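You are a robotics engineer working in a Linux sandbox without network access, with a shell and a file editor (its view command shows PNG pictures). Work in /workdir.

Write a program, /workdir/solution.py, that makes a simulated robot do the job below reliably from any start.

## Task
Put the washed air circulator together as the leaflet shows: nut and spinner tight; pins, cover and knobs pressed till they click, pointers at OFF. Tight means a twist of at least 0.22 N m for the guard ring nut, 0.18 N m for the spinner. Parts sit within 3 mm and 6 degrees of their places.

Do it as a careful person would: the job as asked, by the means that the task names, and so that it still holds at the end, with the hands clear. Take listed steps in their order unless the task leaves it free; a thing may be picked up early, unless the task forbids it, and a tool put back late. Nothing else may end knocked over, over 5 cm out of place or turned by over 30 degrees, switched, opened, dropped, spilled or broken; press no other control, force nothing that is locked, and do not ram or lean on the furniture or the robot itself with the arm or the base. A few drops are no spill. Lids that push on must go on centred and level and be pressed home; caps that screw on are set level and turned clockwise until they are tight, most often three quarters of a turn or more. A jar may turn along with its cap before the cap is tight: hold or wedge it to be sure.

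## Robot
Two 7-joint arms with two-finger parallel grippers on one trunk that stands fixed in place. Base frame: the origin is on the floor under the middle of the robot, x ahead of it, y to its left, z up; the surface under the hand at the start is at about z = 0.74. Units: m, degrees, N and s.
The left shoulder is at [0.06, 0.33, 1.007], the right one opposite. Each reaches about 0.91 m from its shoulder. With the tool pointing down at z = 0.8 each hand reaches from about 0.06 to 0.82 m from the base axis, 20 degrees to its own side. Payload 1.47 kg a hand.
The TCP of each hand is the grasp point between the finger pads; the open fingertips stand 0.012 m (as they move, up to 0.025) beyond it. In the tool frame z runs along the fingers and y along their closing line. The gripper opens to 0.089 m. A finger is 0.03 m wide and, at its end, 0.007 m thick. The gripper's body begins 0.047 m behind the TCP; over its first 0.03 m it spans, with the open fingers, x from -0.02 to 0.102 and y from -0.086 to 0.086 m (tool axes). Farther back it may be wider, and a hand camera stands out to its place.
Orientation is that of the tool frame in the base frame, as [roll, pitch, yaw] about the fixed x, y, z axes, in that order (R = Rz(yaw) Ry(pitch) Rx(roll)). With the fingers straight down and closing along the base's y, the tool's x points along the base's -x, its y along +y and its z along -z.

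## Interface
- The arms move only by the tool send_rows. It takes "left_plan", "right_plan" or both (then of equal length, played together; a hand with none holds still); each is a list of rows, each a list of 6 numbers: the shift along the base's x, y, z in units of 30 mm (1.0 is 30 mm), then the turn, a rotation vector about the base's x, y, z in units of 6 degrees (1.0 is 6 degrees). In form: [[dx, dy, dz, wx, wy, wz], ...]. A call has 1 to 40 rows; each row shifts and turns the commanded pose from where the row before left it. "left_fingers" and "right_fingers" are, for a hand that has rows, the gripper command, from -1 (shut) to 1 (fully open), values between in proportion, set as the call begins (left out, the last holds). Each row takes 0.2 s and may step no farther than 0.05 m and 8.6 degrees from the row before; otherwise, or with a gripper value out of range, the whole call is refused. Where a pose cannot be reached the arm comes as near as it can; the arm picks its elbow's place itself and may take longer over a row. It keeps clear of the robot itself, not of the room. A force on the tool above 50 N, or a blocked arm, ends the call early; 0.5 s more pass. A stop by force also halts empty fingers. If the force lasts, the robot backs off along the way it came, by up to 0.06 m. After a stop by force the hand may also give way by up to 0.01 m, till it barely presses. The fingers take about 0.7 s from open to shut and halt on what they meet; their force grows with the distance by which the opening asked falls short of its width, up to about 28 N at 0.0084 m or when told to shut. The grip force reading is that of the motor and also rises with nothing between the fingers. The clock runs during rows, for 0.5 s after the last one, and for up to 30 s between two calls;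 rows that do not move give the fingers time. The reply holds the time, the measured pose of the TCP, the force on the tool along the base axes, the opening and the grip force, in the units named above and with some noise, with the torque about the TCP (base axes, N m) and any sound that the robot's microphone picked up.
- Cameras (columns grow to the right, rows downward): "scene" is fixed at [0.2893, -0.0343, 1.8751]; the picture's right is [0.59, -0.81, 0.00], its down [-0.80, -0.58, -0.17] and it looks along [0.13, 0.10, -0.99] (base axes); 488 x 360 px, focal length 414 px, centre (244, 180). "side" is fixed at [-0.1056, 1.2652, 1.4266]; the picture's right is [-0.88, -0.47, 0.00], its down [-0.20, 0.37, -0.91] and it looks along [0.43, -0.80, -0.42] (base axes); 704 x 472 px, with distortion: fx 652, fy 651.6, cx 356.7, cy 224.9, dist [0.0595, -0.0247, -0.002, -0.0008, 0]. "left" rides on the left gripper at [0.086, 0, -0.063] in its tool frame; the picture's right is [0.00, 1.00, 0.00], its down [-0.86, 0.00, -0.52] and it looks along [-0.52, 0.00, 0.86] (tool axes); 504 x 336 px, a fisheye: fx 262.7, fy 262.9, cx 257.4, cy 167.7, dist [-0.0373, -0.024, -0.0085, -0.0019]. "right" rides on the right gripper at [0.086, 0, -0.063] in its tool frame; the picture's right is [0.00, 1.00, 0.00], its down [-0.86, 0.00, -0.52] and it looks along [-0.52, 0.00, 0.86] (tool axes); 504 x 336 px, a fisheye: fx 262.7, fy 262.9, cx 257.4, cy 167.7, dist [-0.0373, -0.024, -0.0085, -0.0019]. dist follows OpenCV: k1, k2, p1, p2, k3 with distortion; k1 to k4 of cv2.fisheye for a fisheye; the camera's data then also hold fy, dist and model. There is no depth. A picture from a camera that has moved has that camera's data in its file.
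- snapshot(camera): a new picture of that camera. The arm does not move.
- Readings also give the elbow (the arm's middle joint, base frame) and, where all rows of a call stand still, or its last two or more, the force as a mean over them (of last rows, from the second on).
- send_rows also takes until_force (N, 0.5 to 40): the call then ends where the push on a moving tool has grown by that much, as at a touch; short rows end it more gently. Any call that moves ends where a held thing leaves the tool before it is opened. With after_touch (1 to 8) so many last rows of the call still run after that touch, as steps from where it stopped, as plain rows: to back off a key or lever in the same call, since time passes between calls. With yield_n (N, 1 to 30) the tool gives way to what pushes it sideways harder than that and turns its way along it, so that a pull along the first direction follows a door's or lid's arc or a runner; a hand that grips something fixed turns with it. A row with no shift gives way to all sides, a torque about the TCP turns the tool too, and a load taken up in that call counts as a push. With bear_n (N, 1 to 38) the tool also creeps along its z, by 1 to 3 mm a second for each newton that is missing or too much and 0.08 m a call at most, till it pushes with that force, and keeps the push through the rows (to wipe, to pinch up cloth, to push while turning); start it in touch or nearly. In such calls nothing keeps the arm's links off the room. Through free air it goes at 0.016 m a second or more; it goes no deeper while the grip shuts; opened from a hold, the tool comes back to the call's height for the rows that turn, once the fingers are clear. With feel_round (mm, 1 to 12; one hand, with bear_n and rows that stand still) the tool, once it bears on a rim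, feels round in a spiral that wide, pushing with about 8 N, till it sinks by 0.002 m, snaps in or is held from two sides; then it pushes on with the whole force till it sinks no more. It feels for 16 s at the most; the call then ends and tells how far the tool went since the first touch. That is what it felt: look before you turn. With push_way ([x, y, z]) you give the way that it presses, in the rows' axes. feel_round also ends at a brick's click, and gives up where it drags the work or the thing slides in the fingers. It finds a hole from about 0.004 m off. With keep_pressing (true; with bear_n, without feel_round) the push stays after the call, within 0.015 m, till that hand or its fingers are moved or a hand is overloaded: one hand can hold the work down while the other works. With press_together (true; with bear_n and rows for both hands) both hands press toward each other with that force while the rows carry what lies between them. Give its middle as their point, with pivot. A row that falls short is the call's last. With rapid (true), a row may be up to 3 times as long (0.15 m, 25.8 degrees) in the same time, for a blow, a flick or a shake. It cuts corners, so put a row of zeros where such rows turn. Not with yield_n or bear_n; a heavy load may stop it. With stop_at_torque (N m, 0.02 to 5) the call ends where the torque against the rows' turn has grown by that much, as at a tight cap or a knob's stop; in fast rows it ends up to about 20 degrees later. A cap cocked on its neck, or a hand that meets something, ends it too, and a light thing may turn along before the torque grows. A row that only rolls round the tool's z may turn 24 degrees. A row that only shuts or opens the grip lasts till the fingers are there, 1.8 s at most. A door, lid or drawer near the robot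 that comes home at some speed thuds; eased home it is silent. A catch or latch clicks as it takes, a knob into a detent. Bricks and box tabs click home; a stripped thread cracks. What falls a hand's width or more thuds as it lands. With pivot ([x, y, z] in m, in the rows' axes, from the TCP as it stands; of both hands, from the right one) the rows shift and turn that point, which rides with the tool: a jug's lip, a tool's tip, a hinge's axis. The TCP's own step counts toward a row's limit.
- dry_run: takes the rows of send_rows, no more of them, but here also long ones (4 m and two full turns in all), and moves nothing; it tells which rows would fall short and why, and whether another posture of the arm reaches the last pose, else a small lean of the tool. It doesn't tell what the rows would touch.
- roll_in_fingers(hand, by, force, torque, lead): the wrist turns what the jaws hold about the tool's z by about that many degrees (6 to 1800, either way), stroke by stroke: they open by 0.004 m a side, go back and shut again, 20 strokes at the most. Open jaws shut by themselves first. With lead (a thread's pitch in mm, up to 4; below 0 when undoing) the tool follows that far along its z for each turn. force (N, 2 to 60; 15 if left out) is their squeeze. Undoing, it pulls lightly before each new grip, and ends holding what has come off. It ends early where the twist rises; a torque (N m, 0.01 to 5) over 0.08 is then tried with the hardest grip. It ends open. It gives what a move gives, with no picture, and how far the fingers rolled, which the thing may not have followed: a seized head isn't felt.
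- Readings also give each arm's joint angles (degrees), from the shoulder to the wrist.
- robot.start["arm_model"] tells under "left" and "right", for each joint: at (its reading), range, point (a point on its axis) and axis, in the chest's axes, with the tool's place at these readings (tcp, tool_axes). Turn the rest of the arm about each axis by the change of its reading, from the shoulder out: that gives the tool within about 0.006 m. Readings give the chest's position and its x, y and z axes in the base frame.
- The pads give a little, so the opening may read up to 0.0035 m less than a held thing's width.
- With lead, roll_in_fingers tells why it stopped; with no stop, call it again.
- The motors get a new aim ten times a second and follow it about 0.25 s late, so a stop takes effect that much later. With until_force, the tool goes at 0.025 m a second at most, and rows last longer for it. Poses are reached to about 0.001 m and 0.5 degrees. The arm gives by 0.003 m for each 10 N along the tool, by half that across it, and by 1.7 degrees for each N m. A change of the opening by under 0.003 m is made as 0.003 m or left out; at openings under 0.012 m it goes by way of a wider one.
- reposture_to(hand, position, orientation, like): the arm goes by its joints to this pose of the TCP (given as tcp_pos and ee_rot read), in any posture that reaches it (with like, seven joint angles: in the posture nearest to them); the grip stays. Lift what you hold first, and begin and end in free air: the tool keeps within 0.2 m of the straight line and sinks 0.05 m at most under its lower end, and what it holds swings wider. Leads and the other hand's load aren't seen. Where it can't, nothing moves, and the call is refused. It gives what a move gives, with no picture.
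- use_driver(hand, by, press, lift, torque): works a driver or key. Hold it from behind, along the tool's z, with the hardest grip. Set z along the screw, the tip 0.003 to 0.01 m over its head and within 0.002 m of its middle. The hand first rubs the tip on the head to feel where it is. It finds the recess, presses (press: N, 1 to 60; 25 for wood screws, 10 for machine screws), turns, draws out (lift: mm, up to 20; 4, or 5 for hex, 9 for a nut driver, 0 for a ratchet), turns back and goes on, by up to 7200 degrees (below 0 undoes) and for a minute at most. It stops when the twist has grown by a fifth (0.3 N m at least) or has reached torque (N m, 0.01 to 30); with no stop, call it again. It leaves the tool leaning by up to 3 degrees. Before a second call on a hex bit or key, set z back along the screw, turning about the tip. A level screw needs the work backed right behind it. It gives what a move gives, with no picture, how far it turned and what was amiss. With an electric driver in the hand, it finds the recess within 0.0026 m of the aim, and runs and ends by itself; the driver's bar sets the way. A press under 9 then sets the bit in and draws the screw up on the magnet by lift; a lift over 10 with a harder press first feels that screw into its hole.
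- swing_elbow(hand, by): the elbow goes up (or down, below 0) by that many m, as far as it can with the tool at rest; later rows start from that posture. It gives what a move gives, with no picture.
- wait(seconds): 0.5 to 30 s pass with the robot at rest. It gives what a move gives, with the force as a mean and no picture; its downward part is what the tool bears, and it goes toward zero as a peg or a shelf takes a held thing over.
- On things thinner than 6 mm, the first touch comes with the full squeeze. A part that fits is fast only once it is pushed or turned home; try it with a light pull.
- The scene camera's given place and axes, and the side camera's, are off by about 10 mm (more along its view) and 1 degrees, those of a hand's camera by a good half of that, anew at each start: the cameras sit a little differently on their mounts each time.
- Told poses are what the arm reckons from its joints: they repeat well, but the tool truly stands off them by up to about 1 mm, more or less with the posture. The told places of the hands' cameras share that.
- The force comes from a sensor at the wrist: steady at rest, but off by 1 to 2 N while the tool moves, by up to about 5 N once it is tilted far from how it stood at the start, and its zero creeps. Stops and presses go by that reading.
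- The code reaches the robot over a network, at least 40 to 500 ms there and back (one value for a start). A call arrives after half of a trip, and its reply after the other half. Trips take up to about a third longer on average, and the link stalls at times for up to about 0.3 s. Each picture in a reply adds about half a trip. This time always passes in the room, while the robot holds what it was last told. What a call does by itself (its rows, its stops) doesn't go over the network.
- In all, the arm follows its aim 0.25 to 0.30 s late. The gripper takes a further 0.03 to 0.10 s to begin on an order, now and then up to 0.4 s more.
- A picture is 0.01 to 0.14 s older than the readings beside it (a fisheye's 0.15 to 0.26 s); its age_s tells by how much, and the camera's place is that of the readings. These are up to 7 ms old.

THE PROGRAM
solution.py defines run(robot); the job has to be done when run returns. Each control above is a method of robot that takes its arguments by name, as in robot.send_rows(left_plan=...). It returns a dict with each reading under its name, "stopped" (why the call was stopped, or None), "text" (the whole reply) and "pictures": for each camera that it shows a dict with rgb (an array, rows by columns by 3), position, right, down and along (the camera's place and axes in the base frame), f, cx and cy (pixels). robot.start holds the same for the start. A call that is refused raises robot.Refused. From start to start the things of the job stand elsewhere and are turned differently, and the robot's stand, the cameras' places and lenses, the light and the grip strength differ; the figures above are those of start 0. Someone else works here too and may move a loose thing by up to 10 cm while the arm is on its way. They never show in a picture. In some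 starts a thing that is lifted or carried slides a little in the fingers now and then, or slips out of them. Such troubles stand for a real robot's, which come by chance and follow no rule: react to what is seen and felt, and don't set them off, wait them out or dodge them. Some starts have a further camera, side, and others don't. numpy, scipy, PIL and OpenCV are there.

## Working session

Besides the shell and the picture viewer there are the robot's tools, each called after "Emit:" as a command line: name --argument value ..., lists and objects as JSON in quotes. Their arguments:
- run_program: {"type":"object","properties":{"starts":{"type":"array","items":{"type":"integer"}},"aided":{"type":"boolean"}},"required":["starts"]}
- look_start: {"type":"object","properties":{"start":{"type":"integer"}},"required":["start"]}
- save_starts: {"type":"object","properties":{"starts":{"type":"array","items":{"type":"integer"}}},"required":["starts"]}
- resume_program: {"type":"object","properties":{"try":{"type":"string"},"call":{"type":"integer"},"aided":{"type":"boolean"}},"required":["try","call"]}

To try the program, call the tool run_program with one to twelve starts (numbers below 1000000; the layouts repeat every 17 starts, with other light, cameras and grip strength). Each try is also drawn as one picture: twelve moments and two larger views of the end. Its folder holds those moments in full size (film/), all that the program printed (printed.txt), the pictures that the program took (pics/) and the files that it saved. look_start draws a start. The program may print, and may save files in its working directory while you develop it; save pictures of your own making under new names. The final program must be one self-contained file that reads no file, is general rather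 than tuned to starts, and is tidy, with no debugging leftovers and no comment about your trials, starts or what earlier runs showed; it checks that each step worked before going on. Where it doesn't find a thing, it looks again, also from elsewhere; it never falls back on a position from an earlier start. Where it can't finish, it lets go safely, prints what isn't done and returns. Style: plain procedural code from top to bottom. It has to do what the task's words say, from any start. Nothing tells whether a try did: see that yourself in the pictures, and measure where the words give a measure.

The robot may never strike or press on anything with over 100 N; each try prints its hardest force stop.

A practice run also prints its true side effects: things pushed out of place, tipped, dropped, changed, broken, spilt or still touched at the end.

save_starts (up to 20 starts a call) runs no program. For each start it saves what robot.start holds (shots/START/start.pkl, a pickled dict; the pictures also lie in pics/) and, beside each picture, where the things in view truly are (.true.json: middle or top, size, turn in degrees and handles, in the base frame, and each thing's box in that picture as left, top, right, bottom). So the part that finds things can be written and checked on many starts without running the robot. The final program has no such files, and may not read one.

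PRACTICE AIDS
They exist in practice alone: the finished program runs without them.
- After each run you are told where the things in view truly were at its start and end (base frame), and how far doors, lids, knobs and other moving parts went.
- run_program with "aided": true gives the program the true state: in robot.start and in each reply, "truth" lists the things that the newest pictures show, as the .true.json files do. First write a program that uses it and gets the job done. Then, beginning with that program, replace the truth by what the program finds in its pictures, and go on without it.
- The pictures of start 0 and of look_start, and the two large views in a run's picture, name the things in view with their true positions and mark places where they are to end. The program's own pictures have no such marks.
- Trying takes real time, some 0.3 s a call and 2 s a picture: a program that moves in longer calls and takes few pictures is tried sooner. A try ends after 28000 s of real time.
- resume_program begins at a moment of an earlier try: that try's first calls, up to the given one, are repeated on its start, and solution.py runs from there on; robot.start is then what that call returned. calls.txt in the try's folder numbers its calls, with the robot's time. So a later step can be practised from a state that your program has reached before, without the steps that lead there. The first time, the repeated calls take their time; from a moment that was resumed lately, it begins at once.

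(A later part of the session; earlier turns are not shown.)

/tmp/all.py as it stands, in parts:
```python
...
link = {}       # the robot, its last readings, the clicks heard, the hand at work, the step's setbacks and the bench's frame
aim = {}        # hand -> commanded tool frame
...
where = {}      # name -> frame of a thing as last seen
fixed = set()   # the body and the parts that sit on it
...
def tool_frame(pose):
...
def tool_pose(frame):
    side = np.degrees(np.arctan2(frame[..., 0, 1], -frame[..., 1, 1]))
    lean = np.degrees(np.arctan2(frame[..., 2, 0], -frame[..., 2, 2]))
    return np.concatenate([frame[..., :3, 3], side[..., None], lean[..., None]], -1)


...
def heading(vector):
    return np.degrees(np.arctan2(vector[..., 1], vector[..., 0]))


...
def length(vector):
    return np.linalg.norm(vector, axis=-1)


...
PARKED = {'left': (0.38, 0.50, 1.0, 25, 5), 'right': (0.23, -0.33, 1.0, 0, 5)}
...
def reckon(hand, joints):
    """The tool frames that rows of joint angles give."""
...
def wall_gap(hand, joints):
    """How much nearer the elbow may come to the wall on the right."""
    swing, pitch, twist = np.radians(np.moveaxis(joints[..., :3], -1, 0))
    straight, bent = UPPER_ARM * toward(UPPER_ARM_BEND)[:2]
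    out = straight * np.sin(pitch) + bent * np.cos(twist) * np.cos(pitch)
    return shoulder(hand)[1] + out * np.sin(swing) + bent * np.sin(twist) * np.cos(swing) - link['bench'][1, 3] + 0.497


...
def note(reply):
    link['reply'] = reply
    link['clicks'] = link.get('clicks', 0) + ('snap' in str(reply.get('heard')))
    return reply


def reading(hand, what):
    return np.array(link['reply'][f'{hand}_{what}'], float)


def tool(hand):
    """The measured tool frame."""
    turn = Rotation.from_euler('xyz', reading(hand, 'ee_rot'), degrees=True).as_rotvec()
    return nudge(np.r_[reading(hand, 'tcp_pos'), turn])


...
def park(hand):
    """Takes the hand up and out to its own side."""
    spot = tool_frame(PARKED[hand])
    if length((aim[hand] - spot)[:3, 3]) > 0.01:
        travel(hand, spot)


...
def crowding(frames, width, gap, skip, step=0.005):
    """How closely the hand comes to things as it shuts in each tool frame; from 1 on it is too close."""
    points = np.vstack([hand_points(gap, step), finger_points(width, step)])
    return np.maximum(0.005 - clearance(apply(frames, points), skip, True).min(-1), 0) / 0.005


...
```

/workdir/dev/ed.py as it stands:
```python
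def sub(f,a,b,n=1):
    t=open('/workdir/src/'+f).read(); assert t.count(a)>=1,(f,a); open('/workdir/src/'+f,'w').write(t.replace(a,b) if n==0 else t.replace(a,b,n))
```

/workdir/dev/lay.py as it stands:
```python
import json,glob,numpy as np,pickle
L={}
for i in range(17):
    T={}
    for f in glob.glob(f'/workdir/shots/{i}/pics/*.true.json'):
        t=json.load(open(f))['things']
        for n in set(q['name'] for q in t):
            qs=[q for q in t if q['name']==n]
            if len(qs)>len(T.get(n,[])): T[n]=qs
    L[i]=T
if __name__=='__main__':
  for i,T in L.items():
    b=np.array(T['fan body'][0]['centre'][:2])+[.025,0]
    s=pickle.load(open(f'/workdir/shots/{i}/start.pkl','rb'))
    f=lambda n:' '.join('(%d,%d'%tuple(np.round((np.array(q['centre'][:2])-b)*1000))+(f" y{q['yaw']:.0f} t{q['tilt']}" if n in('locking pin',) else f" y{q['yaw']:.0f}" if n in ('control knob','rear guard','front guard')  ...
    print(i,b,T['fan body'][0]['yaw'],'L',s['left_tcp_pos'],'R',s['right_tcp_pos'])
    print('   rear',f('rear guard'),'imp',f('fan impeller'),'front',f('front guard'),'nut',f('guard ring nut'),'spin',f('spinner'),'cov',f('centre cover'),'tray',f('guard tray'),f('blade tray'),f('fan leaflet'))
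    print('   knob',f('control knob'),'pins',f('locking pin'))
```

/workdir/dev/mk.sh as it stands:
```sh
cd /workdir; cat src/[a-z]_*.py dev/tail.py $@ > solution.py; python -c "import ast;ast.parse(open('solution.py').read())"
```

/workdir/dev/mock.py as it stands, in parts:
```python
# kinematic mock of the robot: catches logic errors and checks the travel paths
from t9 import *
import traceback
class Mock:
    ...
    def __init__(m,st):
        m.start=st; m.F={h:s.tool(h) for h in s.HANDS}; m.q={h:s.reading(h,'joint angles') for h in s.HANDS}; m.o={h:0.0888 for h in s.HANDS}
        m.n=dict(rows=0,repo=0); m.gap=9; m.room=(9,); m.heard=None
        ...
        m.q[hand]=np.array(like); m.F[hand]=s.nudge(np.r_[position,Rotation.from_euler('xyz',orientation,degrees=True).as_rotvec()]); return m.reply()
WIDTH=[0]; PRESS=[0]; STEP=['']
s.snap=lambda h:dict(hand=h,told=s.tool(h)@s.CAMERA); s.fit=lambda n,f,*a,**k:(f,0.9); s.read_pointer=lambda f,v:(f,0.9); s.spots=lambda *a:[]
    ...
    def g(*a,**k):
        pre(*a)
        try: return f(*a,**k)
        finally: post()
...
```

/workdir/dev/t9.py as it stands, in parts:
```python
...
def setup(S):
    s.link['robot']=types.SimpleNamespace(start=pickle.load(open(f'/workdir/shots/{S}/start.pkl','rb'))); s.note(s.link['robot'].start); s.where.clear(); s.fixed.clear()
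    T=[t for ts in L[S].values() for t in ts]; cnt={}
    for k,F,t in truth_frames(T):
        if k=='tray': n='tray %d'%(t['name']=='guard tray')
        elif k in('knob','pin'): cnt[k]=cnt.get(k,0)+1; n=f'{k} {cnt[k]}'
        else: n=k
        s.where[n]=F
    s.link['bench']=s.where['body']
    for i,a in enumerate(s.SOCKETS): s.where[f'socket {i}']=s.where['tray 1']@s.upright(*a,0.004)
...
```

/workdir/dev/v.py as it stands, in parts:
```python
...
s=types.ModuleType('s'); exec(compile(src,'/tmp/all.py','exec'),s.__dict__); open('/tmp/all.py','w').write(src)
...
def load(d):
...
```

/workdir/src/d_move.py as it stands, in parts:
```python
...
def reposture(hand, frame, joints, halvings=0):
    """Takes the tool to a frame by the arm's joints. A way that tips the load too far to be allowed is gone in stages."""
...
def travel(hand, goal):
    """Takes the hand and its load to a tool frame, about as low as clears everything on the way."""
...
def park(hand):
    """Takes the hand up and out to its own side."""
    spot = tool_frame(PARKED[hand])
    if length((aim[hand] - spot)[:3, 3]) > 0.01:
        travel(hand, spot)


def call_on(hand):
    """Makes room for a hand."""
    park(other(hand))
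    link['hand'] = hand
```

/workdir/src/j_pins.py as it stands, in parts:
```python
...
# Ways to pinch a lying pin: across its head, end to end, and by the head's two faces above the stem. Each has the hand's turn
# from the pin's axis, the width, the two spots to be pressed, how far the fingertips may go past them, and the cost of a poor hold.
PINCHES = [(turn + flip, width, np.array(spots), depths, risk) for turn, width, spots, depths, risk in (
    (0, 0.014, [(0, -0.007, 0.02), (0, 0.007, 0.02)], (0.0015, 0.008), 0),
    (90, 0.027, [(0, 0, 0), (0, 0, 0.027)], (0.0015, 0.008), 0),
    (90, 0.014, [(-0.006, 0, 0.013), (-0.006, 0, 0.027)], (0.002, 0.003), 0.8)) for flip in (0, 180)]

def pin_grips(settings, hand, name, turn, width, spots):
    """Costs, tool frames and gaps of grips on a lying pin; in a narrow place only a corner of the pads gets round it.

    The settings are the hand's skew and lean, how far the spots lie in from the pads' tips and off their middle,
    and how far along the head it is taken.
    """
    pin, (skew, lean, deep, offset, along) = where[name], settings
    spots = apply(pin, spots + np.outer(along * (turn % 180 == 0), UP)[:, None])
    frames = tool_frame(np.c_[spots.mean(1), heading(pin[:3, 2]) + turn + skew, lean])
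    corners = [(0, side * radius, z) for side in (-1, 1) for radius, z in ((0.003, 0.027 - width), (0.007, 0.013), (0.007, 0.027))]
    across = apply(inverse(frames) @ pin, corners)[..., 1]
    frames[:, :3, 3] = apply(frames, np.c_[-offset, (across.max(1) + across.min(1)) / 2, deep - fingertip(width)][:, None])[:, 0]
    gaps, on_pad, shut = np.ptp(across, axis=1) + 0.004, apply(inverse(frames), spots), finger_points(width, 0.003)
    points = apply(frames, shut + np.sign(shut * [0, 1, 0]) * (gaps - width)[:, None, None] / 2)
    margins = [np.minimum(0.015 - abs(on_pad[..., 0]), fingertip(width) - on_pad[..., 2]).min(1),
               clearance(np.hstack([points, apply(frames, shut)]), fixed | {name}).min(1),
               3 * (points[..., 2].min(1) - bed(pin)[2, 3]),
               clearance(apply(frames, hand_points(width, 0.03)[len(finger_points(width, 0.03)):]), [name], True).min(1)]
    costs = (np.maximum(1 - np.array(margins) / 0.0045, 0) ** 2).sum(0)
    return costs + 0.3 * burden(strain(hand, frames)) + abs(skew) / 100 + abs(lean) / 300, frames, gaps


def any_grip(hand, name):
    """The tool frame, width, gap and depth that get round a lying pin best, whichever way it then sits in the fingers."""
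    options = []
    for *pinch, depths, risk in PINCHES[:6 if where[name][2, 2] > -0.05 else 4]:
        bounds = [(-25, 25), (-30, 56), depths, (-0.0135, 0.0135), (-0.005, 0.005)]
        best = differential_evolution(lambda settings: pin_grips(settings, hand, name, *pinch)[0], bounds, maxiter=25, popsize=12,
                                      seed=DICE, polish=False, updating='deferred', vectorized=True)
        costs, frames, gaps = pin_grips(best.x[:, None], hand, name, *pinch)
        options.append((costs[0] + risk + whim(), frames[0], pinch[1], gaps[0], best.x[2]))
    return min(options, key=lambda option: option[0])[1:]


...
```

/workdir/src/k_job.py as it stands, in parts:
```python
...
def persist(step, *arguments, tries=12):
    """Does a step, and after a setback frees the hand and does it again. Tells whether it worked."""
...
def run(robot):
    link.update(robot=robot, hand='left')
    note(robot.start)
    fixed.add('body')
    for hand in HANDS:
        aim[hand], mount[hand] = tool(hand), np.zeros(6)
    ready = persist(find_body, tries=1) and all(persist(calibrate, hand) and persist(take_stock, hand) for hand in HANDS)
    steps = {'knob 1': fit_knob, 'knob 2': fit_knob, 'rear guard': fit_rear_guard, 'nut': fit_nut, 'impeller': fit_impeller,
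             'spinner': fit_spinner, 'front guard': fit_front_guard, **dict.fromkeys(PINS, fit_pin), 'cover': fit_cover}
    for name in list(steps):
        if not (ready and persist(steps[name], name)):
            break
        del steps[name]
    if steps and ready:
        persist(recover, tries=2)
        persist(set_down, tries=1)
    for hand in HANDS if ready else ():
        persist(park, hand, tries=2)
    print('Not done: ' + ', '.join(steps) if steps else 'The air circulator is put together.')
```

```bash
cd /workdir; cp -r src dev/src_034; cd dev; cat ed.py; python - <<'E'
from ed import sub
sub('j_pins.py','''# from the pin's axis, the width, the two spots to be pressed, how far the fingertips may go past them, and the cost of a poor hold.
PINCHES = [(turn + flip, width, np.array(spots), depths, risk) for turn, width, spots, depths, risk in (
    (0, 0.014, [(0, -0.007, 0.02), (0, 0.007, 0.02)], (0.0015, 0.008), 0),
    (90, 0.027, [(0, 0, 0), (0, 0, 0.027)], (0.0015, 0.008), 0),
    (90, 0.014, [(-0.006, 0, 0.013), (-0.006, 0, 0.027)], (0.002, 0.003), 0.8)) for flip in (0, 180)]''',
'''# from the pin's axis, the width, the two spots to be pressed, how far askew the hand may be, how far the fingertips may go
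# past the spots, and the cost of a poor hold.
PINCHES = [(turn + flip, width, np.array(spots), skew, depths, risk) for turn, width, spots, skew, depths, risk in (
    (0, 0.014, [(0, -0.007, 0.02), (0, 0.007, 0.02)], 25, (0.0015, 0.008), 0),
    (90, 0.027, [(0, 0, 0), (0, 0, 0.027)], 42, (0.0015, 0.008), 0),
    (90, 0.014, [(-0.006, 0, 0.013), (-0.006, 0, 0.027)], 25, (0.002, 0.003), 0.8)) for flip in (0, 180)]''')
sub('j_pins.py','''    for *pinch, depths, risk in PINCHES[:6 if where[name][2, 2] > -0.05 else 4]:
        bounds = [(-25, 25), (-30, 56), depths, (-0.0135, 0.0135), (-0.005, 0.005)]
        best = differential_evolution(lambda settings: pin_grips(settings, hand, name, *pinch)[0], bounds, maxiter=25, popsize=12,''',
'''    for *pinch, skew, depths, risk in PINCHES[:6 if where[name][2, 2] > -0.05 else 4]:
        bounds = [(-skew, skew), (-30, 56), depths, (-0.0135, 0.0135), (-0.005, 0.005)]
        best = differential_evolution(lambda settings: pin_grips(settings, hand, name, *pinch)[0], bounds, maxiter=25, popsize=20,''')
sub('j_pins.py','''    costs = (np.maximum(1 - np.array(margins) / 0.0045, 0) ** 2).sum(0)
''','''    costs = (np.maximum(1 - np.array(margins) / 0.0045, 0) ** 2).sum(0) + 0.7 * np.clip(1 - margins[1] / 0.001, 0, 1)
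''')
E
cat > t73.py <<'E'
from v import *
from t9 import setup
setup(5)
for key,c,name,W,fx,b in pickle.load(open('/tmp/pinstates.pkl','rb')):
    s.where.clear(); s.where.update(W); s.fixed.clear(); s.fixed.update(fx); s.link['bench']=b; R=[]
    for k in range(3):
        t=time.time(); F,w,g,d=s.any_grip('right',name); p=s.tool_pose(F)
        R.append('w%.0f skew %.0f lean %.0f d%.1f cr %.2f'%(w*1e3,(p[3]-s.heading(W[name][:3,2])+45)%90-45,p[4],d*1e3,s.crowding(F,w,g,[name],0.003)))
    print(key,c,' | '.join(R),'%.1fs'%(time.time()-t),flush=True)
E
python t73.py
```

```text
def sub(f,a,b,n=1):
    t=open('/workdir/src/'+f).read(); assert t.count(a)>=1,(f,a); open('/workdir/src/'+f,'w').write(t.replace(a,b) if n==0 else t.replace(a,b,n))
34:39 936 w27 skew 38 lean -0 d4.9 cr 0.46 | w27 skew 38 lean -0 d4.6 cr 0.47 | w27 skew 38 lean -0 d4.9 cr 0.46 8.3s
34:39 1043 w27 skew 39 lean 0 d4.5 cr 0.46 | w27 skew 39 lean 0 d4.7 cr 0.46 | w27 skew 39 lean -0 d4.7 cr 0.46 9.9s
34:65 1103 w27 skew -19 lean -9 d1.7 cr 0.74 | w27 skew -19 lean -9 d1.7 cr 0.74 | w27 skew -19 lean -9 d1.6 cr 0.72 8.1s
34:65 1199 w27 skew -19 lean -9 d1.8 cr 0.74 | w27 skew -20 lean -9 d1.7 cr 0.73 | w14 skew -0 lean -21 d2.4 cr 0.76 8.0s
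30:48 1063 w27 skew -19 lean -8 d2.2 cr 0.73 | w27 skew -19 lean -9 d1.6 cr 0.62 | w27 skew -19 lean -8 d2.1 cr 0.70 8.4s
30:48 1134 w27 skew -0 lean 0 d2.0 cr 0.81 | w27 skew -0 lean -0 d2.0 cr 0.81 | w27 skew -0 lean 0 d2.0 cr 0.80 8.0s
30:48 1298 w27 skew -0 lean -0 d1.9 cr 0.78 | w27 skew 0 lean -0 d1.9 cr 0.78 | w27 skew 0 lean -0 d1.9 cr 0.79 8.3s
29:18 846 w14 skew -0 lean -28 d1.5 cr 0.79 | w14 skew -0 lean -27 d1.5 cr 0.80 | w14 skew -2 lean -25 d2.6 cr 0.89 8.6s
```

```bash
cd /workdir/dev; cat > t74.py <<'E'
from v import *
from t9 import setup
import io,contextlib
src=open('mock.py').read().split("WIDTH=[0]")[0].replace('from t9 import *','')
exec(src); from t9 import pp; WIDTH=[0]; PRESS=[0]; STEP=['']
class M(Mock):
    def wall(m,*a): pass
    def reposture_to(m,hand,position,orientation,like):
        J=np.linspace(m.q[hand],like,21); g=s.wall_gap(hand,J); m.log.append('repo %s dip %.1f first10%% %+.1f'%(np.round(like[:3]),(g.min()-g[0])*1e3,(g[2]-g[0])*1e3)+' g0 %.0f'%(g[0]*1e3))
        return Mock.reposture_to(m,hand,position,orientation,like)
    def send_rows(m,**k):
        m.log.append('rows%d'%len(k['right_plan'])); return Mock.send_rows(m,**k)
for S in [39]+list(range(17))+list(range(900,940)):
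    setup(S%17); st=pickle.load(open(f'/workdir/shots/{S}/start.pkl','rb')); s.link['robot'].start=st; s.note(st)
    b=s.where['body']; s.where.clear(); s.where['body']=b; s.fixed.add('body')
    m=M(st); m.log=[]; s.link['robot']=m
    for h in s.HANDS: s.aim[h]=s.tool(h)
    q=s.reading('right','joint angles'); s.park('right')
    if s.wall_gap('right',q)<-0.004: print(S,q[:3],m.log[0],len(m.log))
E
python t74.py
```

```text
39 [ 39.4 -23.5  -6.1] repo [ 11. -38.   0.] dip -1.8 first10% -1.2 g0 -21 3
1 [ 50.1 -28.7 -26.7] repo [  3. -52.   0.] dip -1.7 first10% -1.7 g0 -14 3
3 [ 20. -24.  -3.] repo [  8. -40.   0.] dip -1.8 first10% -1.0 g0 -5 3
4 [ 43.  -30.5 -22.6] repo [  0. -59.   0.] dip -1.5 first10% -1.5 g0 -11 3
5 [ 49.9 -16.1 -23.6] repo [ 17. -26.   0.] dip -1.7 first10% -1.1 g0 -13 4
6 [ 19.8 -24.7  -3.2] rows4 4
7 [ 47.1 -30.9 -25.3] repo [  1. -58.   0.] dip -1.7 first10% -1.7 g0 -20 3
8 [ 22.  -31.1   4.2] repo [ 10. -43.   0.] dip -0.2 first10% -0.2 g0 -9 3
10 [ 25.3 -20.8 -16.2] repo [  1. -45.   0.] dip -1.7 first10% -1.4 g0 -11 3
11 [ 55.5 -26.9 -29.7] repo [  6. -45.   0.] dip -1.4 first10% -1.4 g0 -13 3
13 [ 29.6 -16.5 -20.9] repo [  2. -35.   0.] dip -1.5 first10% -1.2 g0 -7 3
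14 [ 64. -27. -35.] repo [  7. -42.   0.] dip -1.7 first10% -1.6 g0 -21 3
16 [ 71.8  -9.7 -55.6] rows6 3
900 [ 28.8 -20.7 -13.8] rows6 3
901 [ 20.1 -27.6  -5.2] repo [  0. -59.   0.] dip -1.7 first10% -1.4 g0 -8 3
903 [ 56.  -26.9 -29.5] repo [  5. -45.   0.] dip -1.4 first10% -1.4 g0 -14 3
904 [ 35.5 -18.9 -13.1] repo [ 12. -31.   0.] dip -1.4 first10% -1.0 g0 -15 4
   room 0.0108  right (0.434 -0.333 1.120 s-116 l2) [  0. -19.   0. 111.  -2.  89. 117.] [ 0.42 -0.33  1.12] [  0. -21.   0. 112.  -2.  89. 111.] ['<module>', 'park', 'travel', 'swing_over', 'reposture']
   room 0.0096  right (0.422 -0.333 1.120 s-109 l2) [  0. -21.   0. 112.  -2.  89. 111.] [ 0.41 -0.33  1.12] [  1. -23.   0. 114.  -2.  89. 105.] ['<module>', 'park', 'travel', 'swing_over', 'reposture']
   room 0.0095  right (0.411 -0.333 1.120 s-103 l2) [  1. -23.   0. 114.  -2.  89. 105.] [ 0.4  -0.33  1.12] [  1. -25.   0. 116.  -2.  90.  99.] ['<module>', 'park', 'travel', 'swing_over', 'reposture']
   room 0.0097  right (0.400 -0.332 1.120 s-96 l2) [  1. -25.   0. 116.  -2.  90.  99.] [ 0.39 -0.33  1.12] [  2. -28.   0. 118.  -2.  90.  90.] ['<module>', 'park', 'travel', 'swing_over', 'reposture']
907 [ 30.4 -26.9  -1. ] rows3 5
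908 [ 44.2 -30.8 -22.8] repo [  0. -58.   0.] dip -1.4 first10% -1.4 g0 -14 3
909 [ 28.2 -23.6  -9.3] repo [  6. -43.   0.] dip -1.8 first10% -1.3 g0 -13 3
910 [ 44.3 -31.  -22.9] repo [ -0. -60.   0.] dip -1.9 first10% -1.9 g0 -14 3
911 [ 25.2 -30.3   1.1] repo [  9. -45.   0.] dip -0.3 first10% -0.3 g0 -16 3
912 [ 55.  -27.2 -29.7] repo [  4. -47.   0.] dip -1.9 first10% -1.8 g0 -15 3
913 [ 39.  -32.8 -20.3] repo [ -0. -67.   0.] dip -1.9 first10% -1.9 g0 -11 3
914 [ 28.9 -22.8  -9.3] repo [  8. -41.   0.] dip -2.0 first10% -1.3 g0 -12 3
915 [ 63.8 -30.4 -25.1] repo [ 12. -46.   0.] dip -1.7 first10% -1.6 g0 -29 3
916 [ 51.2 -33.2 -17.2] repo [  5. -58.   0.] dip -1.9 first10% -1.8 g0 -25 3
917 [ 35.4 -18.9 -12.4] rows3 4
918 [ 28.6 -23.2  -9.2] repo [  7. -41.   0.] dip -1.7 first10% -1.2 g0 -13 3
919 [ 51.1 -33.5 -17.2] repo [  5. -58.   0.] dip -1.6 first10% -1.6 g0 -26 3
921 [ 34.8 -20.1 -13. ] repo [ 10. -35.   0.] dip -1.9 first10% -1.3 g0 -18 3
923 [ 34.7 -18.6 -12.6] repo [ 13. -30.   0.] dip -1.4 first10% -0.9 g0 -8 3
924 [ 20.5 -25.1  -4. ] rows3 4
927 [ 50.5 -29.2 -27.7] repo [  3. -52.   0.] dip -1.4 first10% -1.4 g0 -18 3
929 [ 67.4 -24.7 -45.6] repo [  6. -37.   0.] dip -1.3 first10% -1.3 g0 -20 3
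930 [ 69.5 -22.2 -56.3] repo [  0. -34.   0.] dip -1.2 first10% -1.2 g0 -17 3
931 [ 42.  -18.5 -18.1] repo [ 13. -31.   0.] dip -2.0 first10% -1.3 g0 -16 3
932 [ 55.2 -27.6 -29.8] repo [  4. -47.   0.] dip -1.5 first10% -1.5 g0 -16 3
933 [ 51.2 -33.4 -17.2] repo [  5. -58.   0.] dip -1.7 first10% -1.7 g0 -26 3
934 [ 35.6 -19.1 -13.3] rows5 4
935 [ 30.7 -16.4 -20.8] repo [  3. -33.   0.] dip -1.3 first10% -1.0 g0 -7 3
936 [ 47.  -30.4 -24.8] repo [  1. -56.   0.] dip -1.5 first10% -1.5 g0 -17 3
937 [ 62.4 -26.8 -35.2] repo [  7. -42.   0.] dip -1.5 first10% -1.5 g0 -20 3
938 [ 43.4 -17.9 -18.6] repo [ 14. -28.   0.] dip -1.1 first10% -0.9 g0 -20 4
939 [ 62.4 -26.9 -35.4] repo [  8. -42.   0.] dip -1.4 first10% -1.4 g0 -21 3
```

```bash
cd /workdir/dev; python - <<'E'
from ed import sub
sub('d_move.py','''    spot = tool_frame(PARKED[hand])
    if length((aim[hand] - spot)[:3, 3]) > 0.01:
        travel(hand, spot)
''','''    spot = tool_frame(PARKED[hand])
    if length((aim[hand] - spot)[:3, 3]) > 0.01:
        link['hand'] = hand
        travel(hand, spot)


def leave_wall():
    """Swings the right arm straight ahead, which takes its elbow off the wall from the first moment."""
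    joints = reading('right', 'joint angles') * [0, 1, 0, 1, 0, 1, 0]
    reposture('right', reckon('right', joints[None])[0], joints)
''')
sub('k_job.py','''    ready = persist(find_body''','''    persist(leave_wall, tries=1)
    ready = persist(find_body''')
E
sed -i 's/q=s.reading(.right.,.joint angles.); s.park(.right.)/q=s.reading("right","joint angles"); s.leave_wall(); A=pp(m.F["right"]); s.park("right")/; s/if s.wall_gap(.right.,q)<-0.004: print(S,q\[:3\],m.log\[0\],len(m.log))/print(S,q[:3],q[6],m.log[0][18:],A,len(m.log),m.room[0])/' t74.py; python t74.py | awk 'NR%2'
```

```text
39 [ 39.4 -23.5  -6.1] -145.8 0.] dip 0.0 first10% +4.0 g0 -21 (0.417 -0.330 1.083 s-0 l0) 3 0.0402
1 [ 50.1 -28.7 -26.7] -152.0 0.] dip 0.0 first10% +6.6 g0 -14 (0.400 -0.330 1.090 s0 l2) 3 0.0903
3 [ 20. -24.  -3.] -162.3 0.] dip 0.0 first10% +2.6 g0 -5 (0.416 -0.330 1.048 s-0 l-0) 3 0.035
5 [ 49.9 -16.1 -23.6] -150.9 0.] dip 0.0 first10% +2.7 g0 -13 (0.461 -0.330 1.040 s-0 l1) 3 0.0402
7 [ 47.1 -30.9 -25.3] -153.4 0.] dip 0.0 first10% +7.2 g0 -20 (0.389 -0.330 1.088 s0 l2) 3 0.0891
9 [-52.1 -29.1  43.4] 161.0 0.] dip -108.3 first10% -7.7 g0 185 (0.415 -0.330 1.059 s-0 l6) 3 0.0646
11 [ 55.5 -26.9 -29.7] -149.9 0.] dip 0.0 first10% +5.8 g0 -13 (0.410 -0.330 1.102 s-0 l3) 3 0.09
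13 [ 29.6 -16.5 -20.9] -168.8 0.] dip 0.0 first10% +3.1 g0 -7 (0.458 -0.330 1.046 s0 l1) 3 0.0398
15 [ 70.1 -17.1 -50.6] -154.7 0.] dip 0.0 first10% +2.4 g0 12 (0.475 -0.330 1.062 s-0 l6) 3 0.0902
900 [ 28.8 -20.7 -13.8] -162.4 0.] dip 0.0 first10% +3.4 g0 -15 (0.433 -0.330 1.018 s0 l1) 4 0.0271
902 [-55.4 -24.6  46.2] 162.8 0.] dip -94.7 first10% -6.3 g0 172 (0.439 -0.330 1.077 s-0 l6) 3 0.0624
904 [ 35.5 -18.9 -13.1] -155.6 0.] dip 0.0 first10% +3.1 g0 -15 (0.442 -0.330 1.028 s-0 l0) 3 0.0352
906 [-101.6  -26.7   87.9] 158.3 0.] dip -116.8 first10% +4.7 g0 144 (0.471 -0.330 1.229 s-0 l24) 3 0.0345
908 [ 44.2 -30.8 -22.8] -155.0 0.] dip 0.0 first10% +7.1 g0 -14 (0.384 -0.330 1.110 s-0 l2) 3 0.089
910 [ 44.3 -31.  -22.9] -155.0 0.] dip 0.0 first10% +7.1 g0 -14 (0.382 -0.330 1.113 s-0 l2) 3 0.0904
912 [ 55.  -27.2 -29.7] -149.9 0.] dip 0.0 first10% +5.9 g0 -15 (0.409 -0.330 1.093 s-0 l3) 3 0.0903
914 [ 28.9 -22.8  -9.3] -159.0 0.] dip 0.0 first10% +3.6 g0 -12 (0.422 -0.330 1.073 s-0 l0) 3 0.0402
916 [ 51.2 -33.2 -17.2] -143.4 0.] dip 0.0 first10% +7.3 g0 -25 (0.365 -0.330 1.122 s-0 l1) 3 0.0902
918 [ 28.6 -23.2  -9.2] -159.2 0.] dip 0.0 first10% +3.6 g0 -13 (0.421 -0.330 1.060 s-0 l0) 3 0.0402
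920 [-53.1 -27.   44.6] 163.4 0.] dip -101.9 first10% -7.1 g0 179 (0.426 -0.330 1.083 s-0 l6) 3 0.0681
922 [-55.7 -31.2  42.8] 160.2 0.] dip -118.3 first10% -7.8 g0 195 (0.400 -0.330 1.126 s0 l7) 3 0.0691
924 [ 20.5 -25.1  -4. ] -163.1 0.] dip 0.0 first10% +2.9 g0 -16 (0.408 -0.330 1.082 s0 l0) 4 0.0198
926 [ 19.9 -25.1  -3.5] -163.0 0.] dip 0.0 first10% +2.8 g0 -2 (0.410 -0.330 1.059 s-0 l-0) 3 0.0403
928 [ 20.3 -25.2  -4. ] -163.0 0.] dip 0.0 first10% +2.9 g0 -3 (0.409 -0.330 1.077 s0 l0) 3 0.0403
930 [ 69.5 -22.2 -56.3] -159.6 0.] dip 0.0 first10% +4.1 g0 -17 (0.460 -0.330 1.105 s-0 l9) 3 0.0879
932 [ 55.2 -27.6 -29.8] -149.9 0.] dip 0.0 first10% +6.0 g0 -16 (0.407 -0.330 1.099 s0 l3) 3 0.0901
934 [ 35.6 -19.1 -13.3] -155.6 0.] dip 0.0 first10% +3.2 g0 -15 (0.442 -0.330 1.029 s0 l0) 4 0.0269
936 [ 47.  -30.4 -24.8] -153.4 0.] dip 0.0 first10% +7.1 g0 -17 (0.390 -0.330 1.096 s-0 l2) 3 0.0903
938 [ 43.4 -17.9 -18.6] -152.9 0.] dip 0.0 first10% +3.2 g0 -20 (0.450 -0.330 1.060 s-0 l1) 3 0.0351
```

```bash
cd /workdir/dev; (python mock.py 5 > /tmp/m5.txt 2>&1 &) ; python mock.py 6 2>&1 | tail -12 | cut -c1-200; sleep 5; tail -12 /tmp/m5.txt | cut -c1-200; sh mk.sh
```

```text
   wall -0.0137 start right repo (0.399 -0.234 1.048 s-180 l0) [  20.  -25.   -3.  127.   -1.   77. -163.] ['<module>', 'run', 'persist', 'leave_wall']
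   lay pin 1 right 0.014 (0.523 -0.330 0.767 s-6 l-0) -> (0.642 -0.119 0.771 s-71 l-0) cost 3.5 off 90
   lay pin 2 right 0.027 (0.556 -0.199 0.771 s15 l-0) -> (0.600 -0.191 0.771 s103 l-0) cost 0.2 off 0
   lay pin 3 right 0.027 (0.542 -0.129 0.771 s54 l-0) -> (0.601 -0.195 0.771 s103 l-0) cost 0.2 off 0
The air circulator is put together.
6 {'rows': 714, 'repo': 186} wall gap -0.0137 room (np.float64(0.0159), 'pin 3', 'right') 46s
   wall -0.0133 start right repo (0.430 -0.171 1.030 s180 l0) [  50.  -16.  -24.  122.   -7.   73. -151.] ['<module>', 'run', 'persist', 'leave_wall']
   lay pin 2 right 0.027 (0.552 -0.283 0.772 s-80 l0) -> (0.617 -0.224 0.772 s97 l0) cost 0.2 off 0
   lay pin 3 right 0.027 (0.522 -0.236 0.771 s82 l0) -> (0.615 -0.145 0.771 s136 l0) cost 1.9 off -15
The air circulator is put together.
5 {'rows': 663, 'repo': 176} wall gap -0.0133 room (np.float64(0.0165), 'pin 2', 'right') 32s
```

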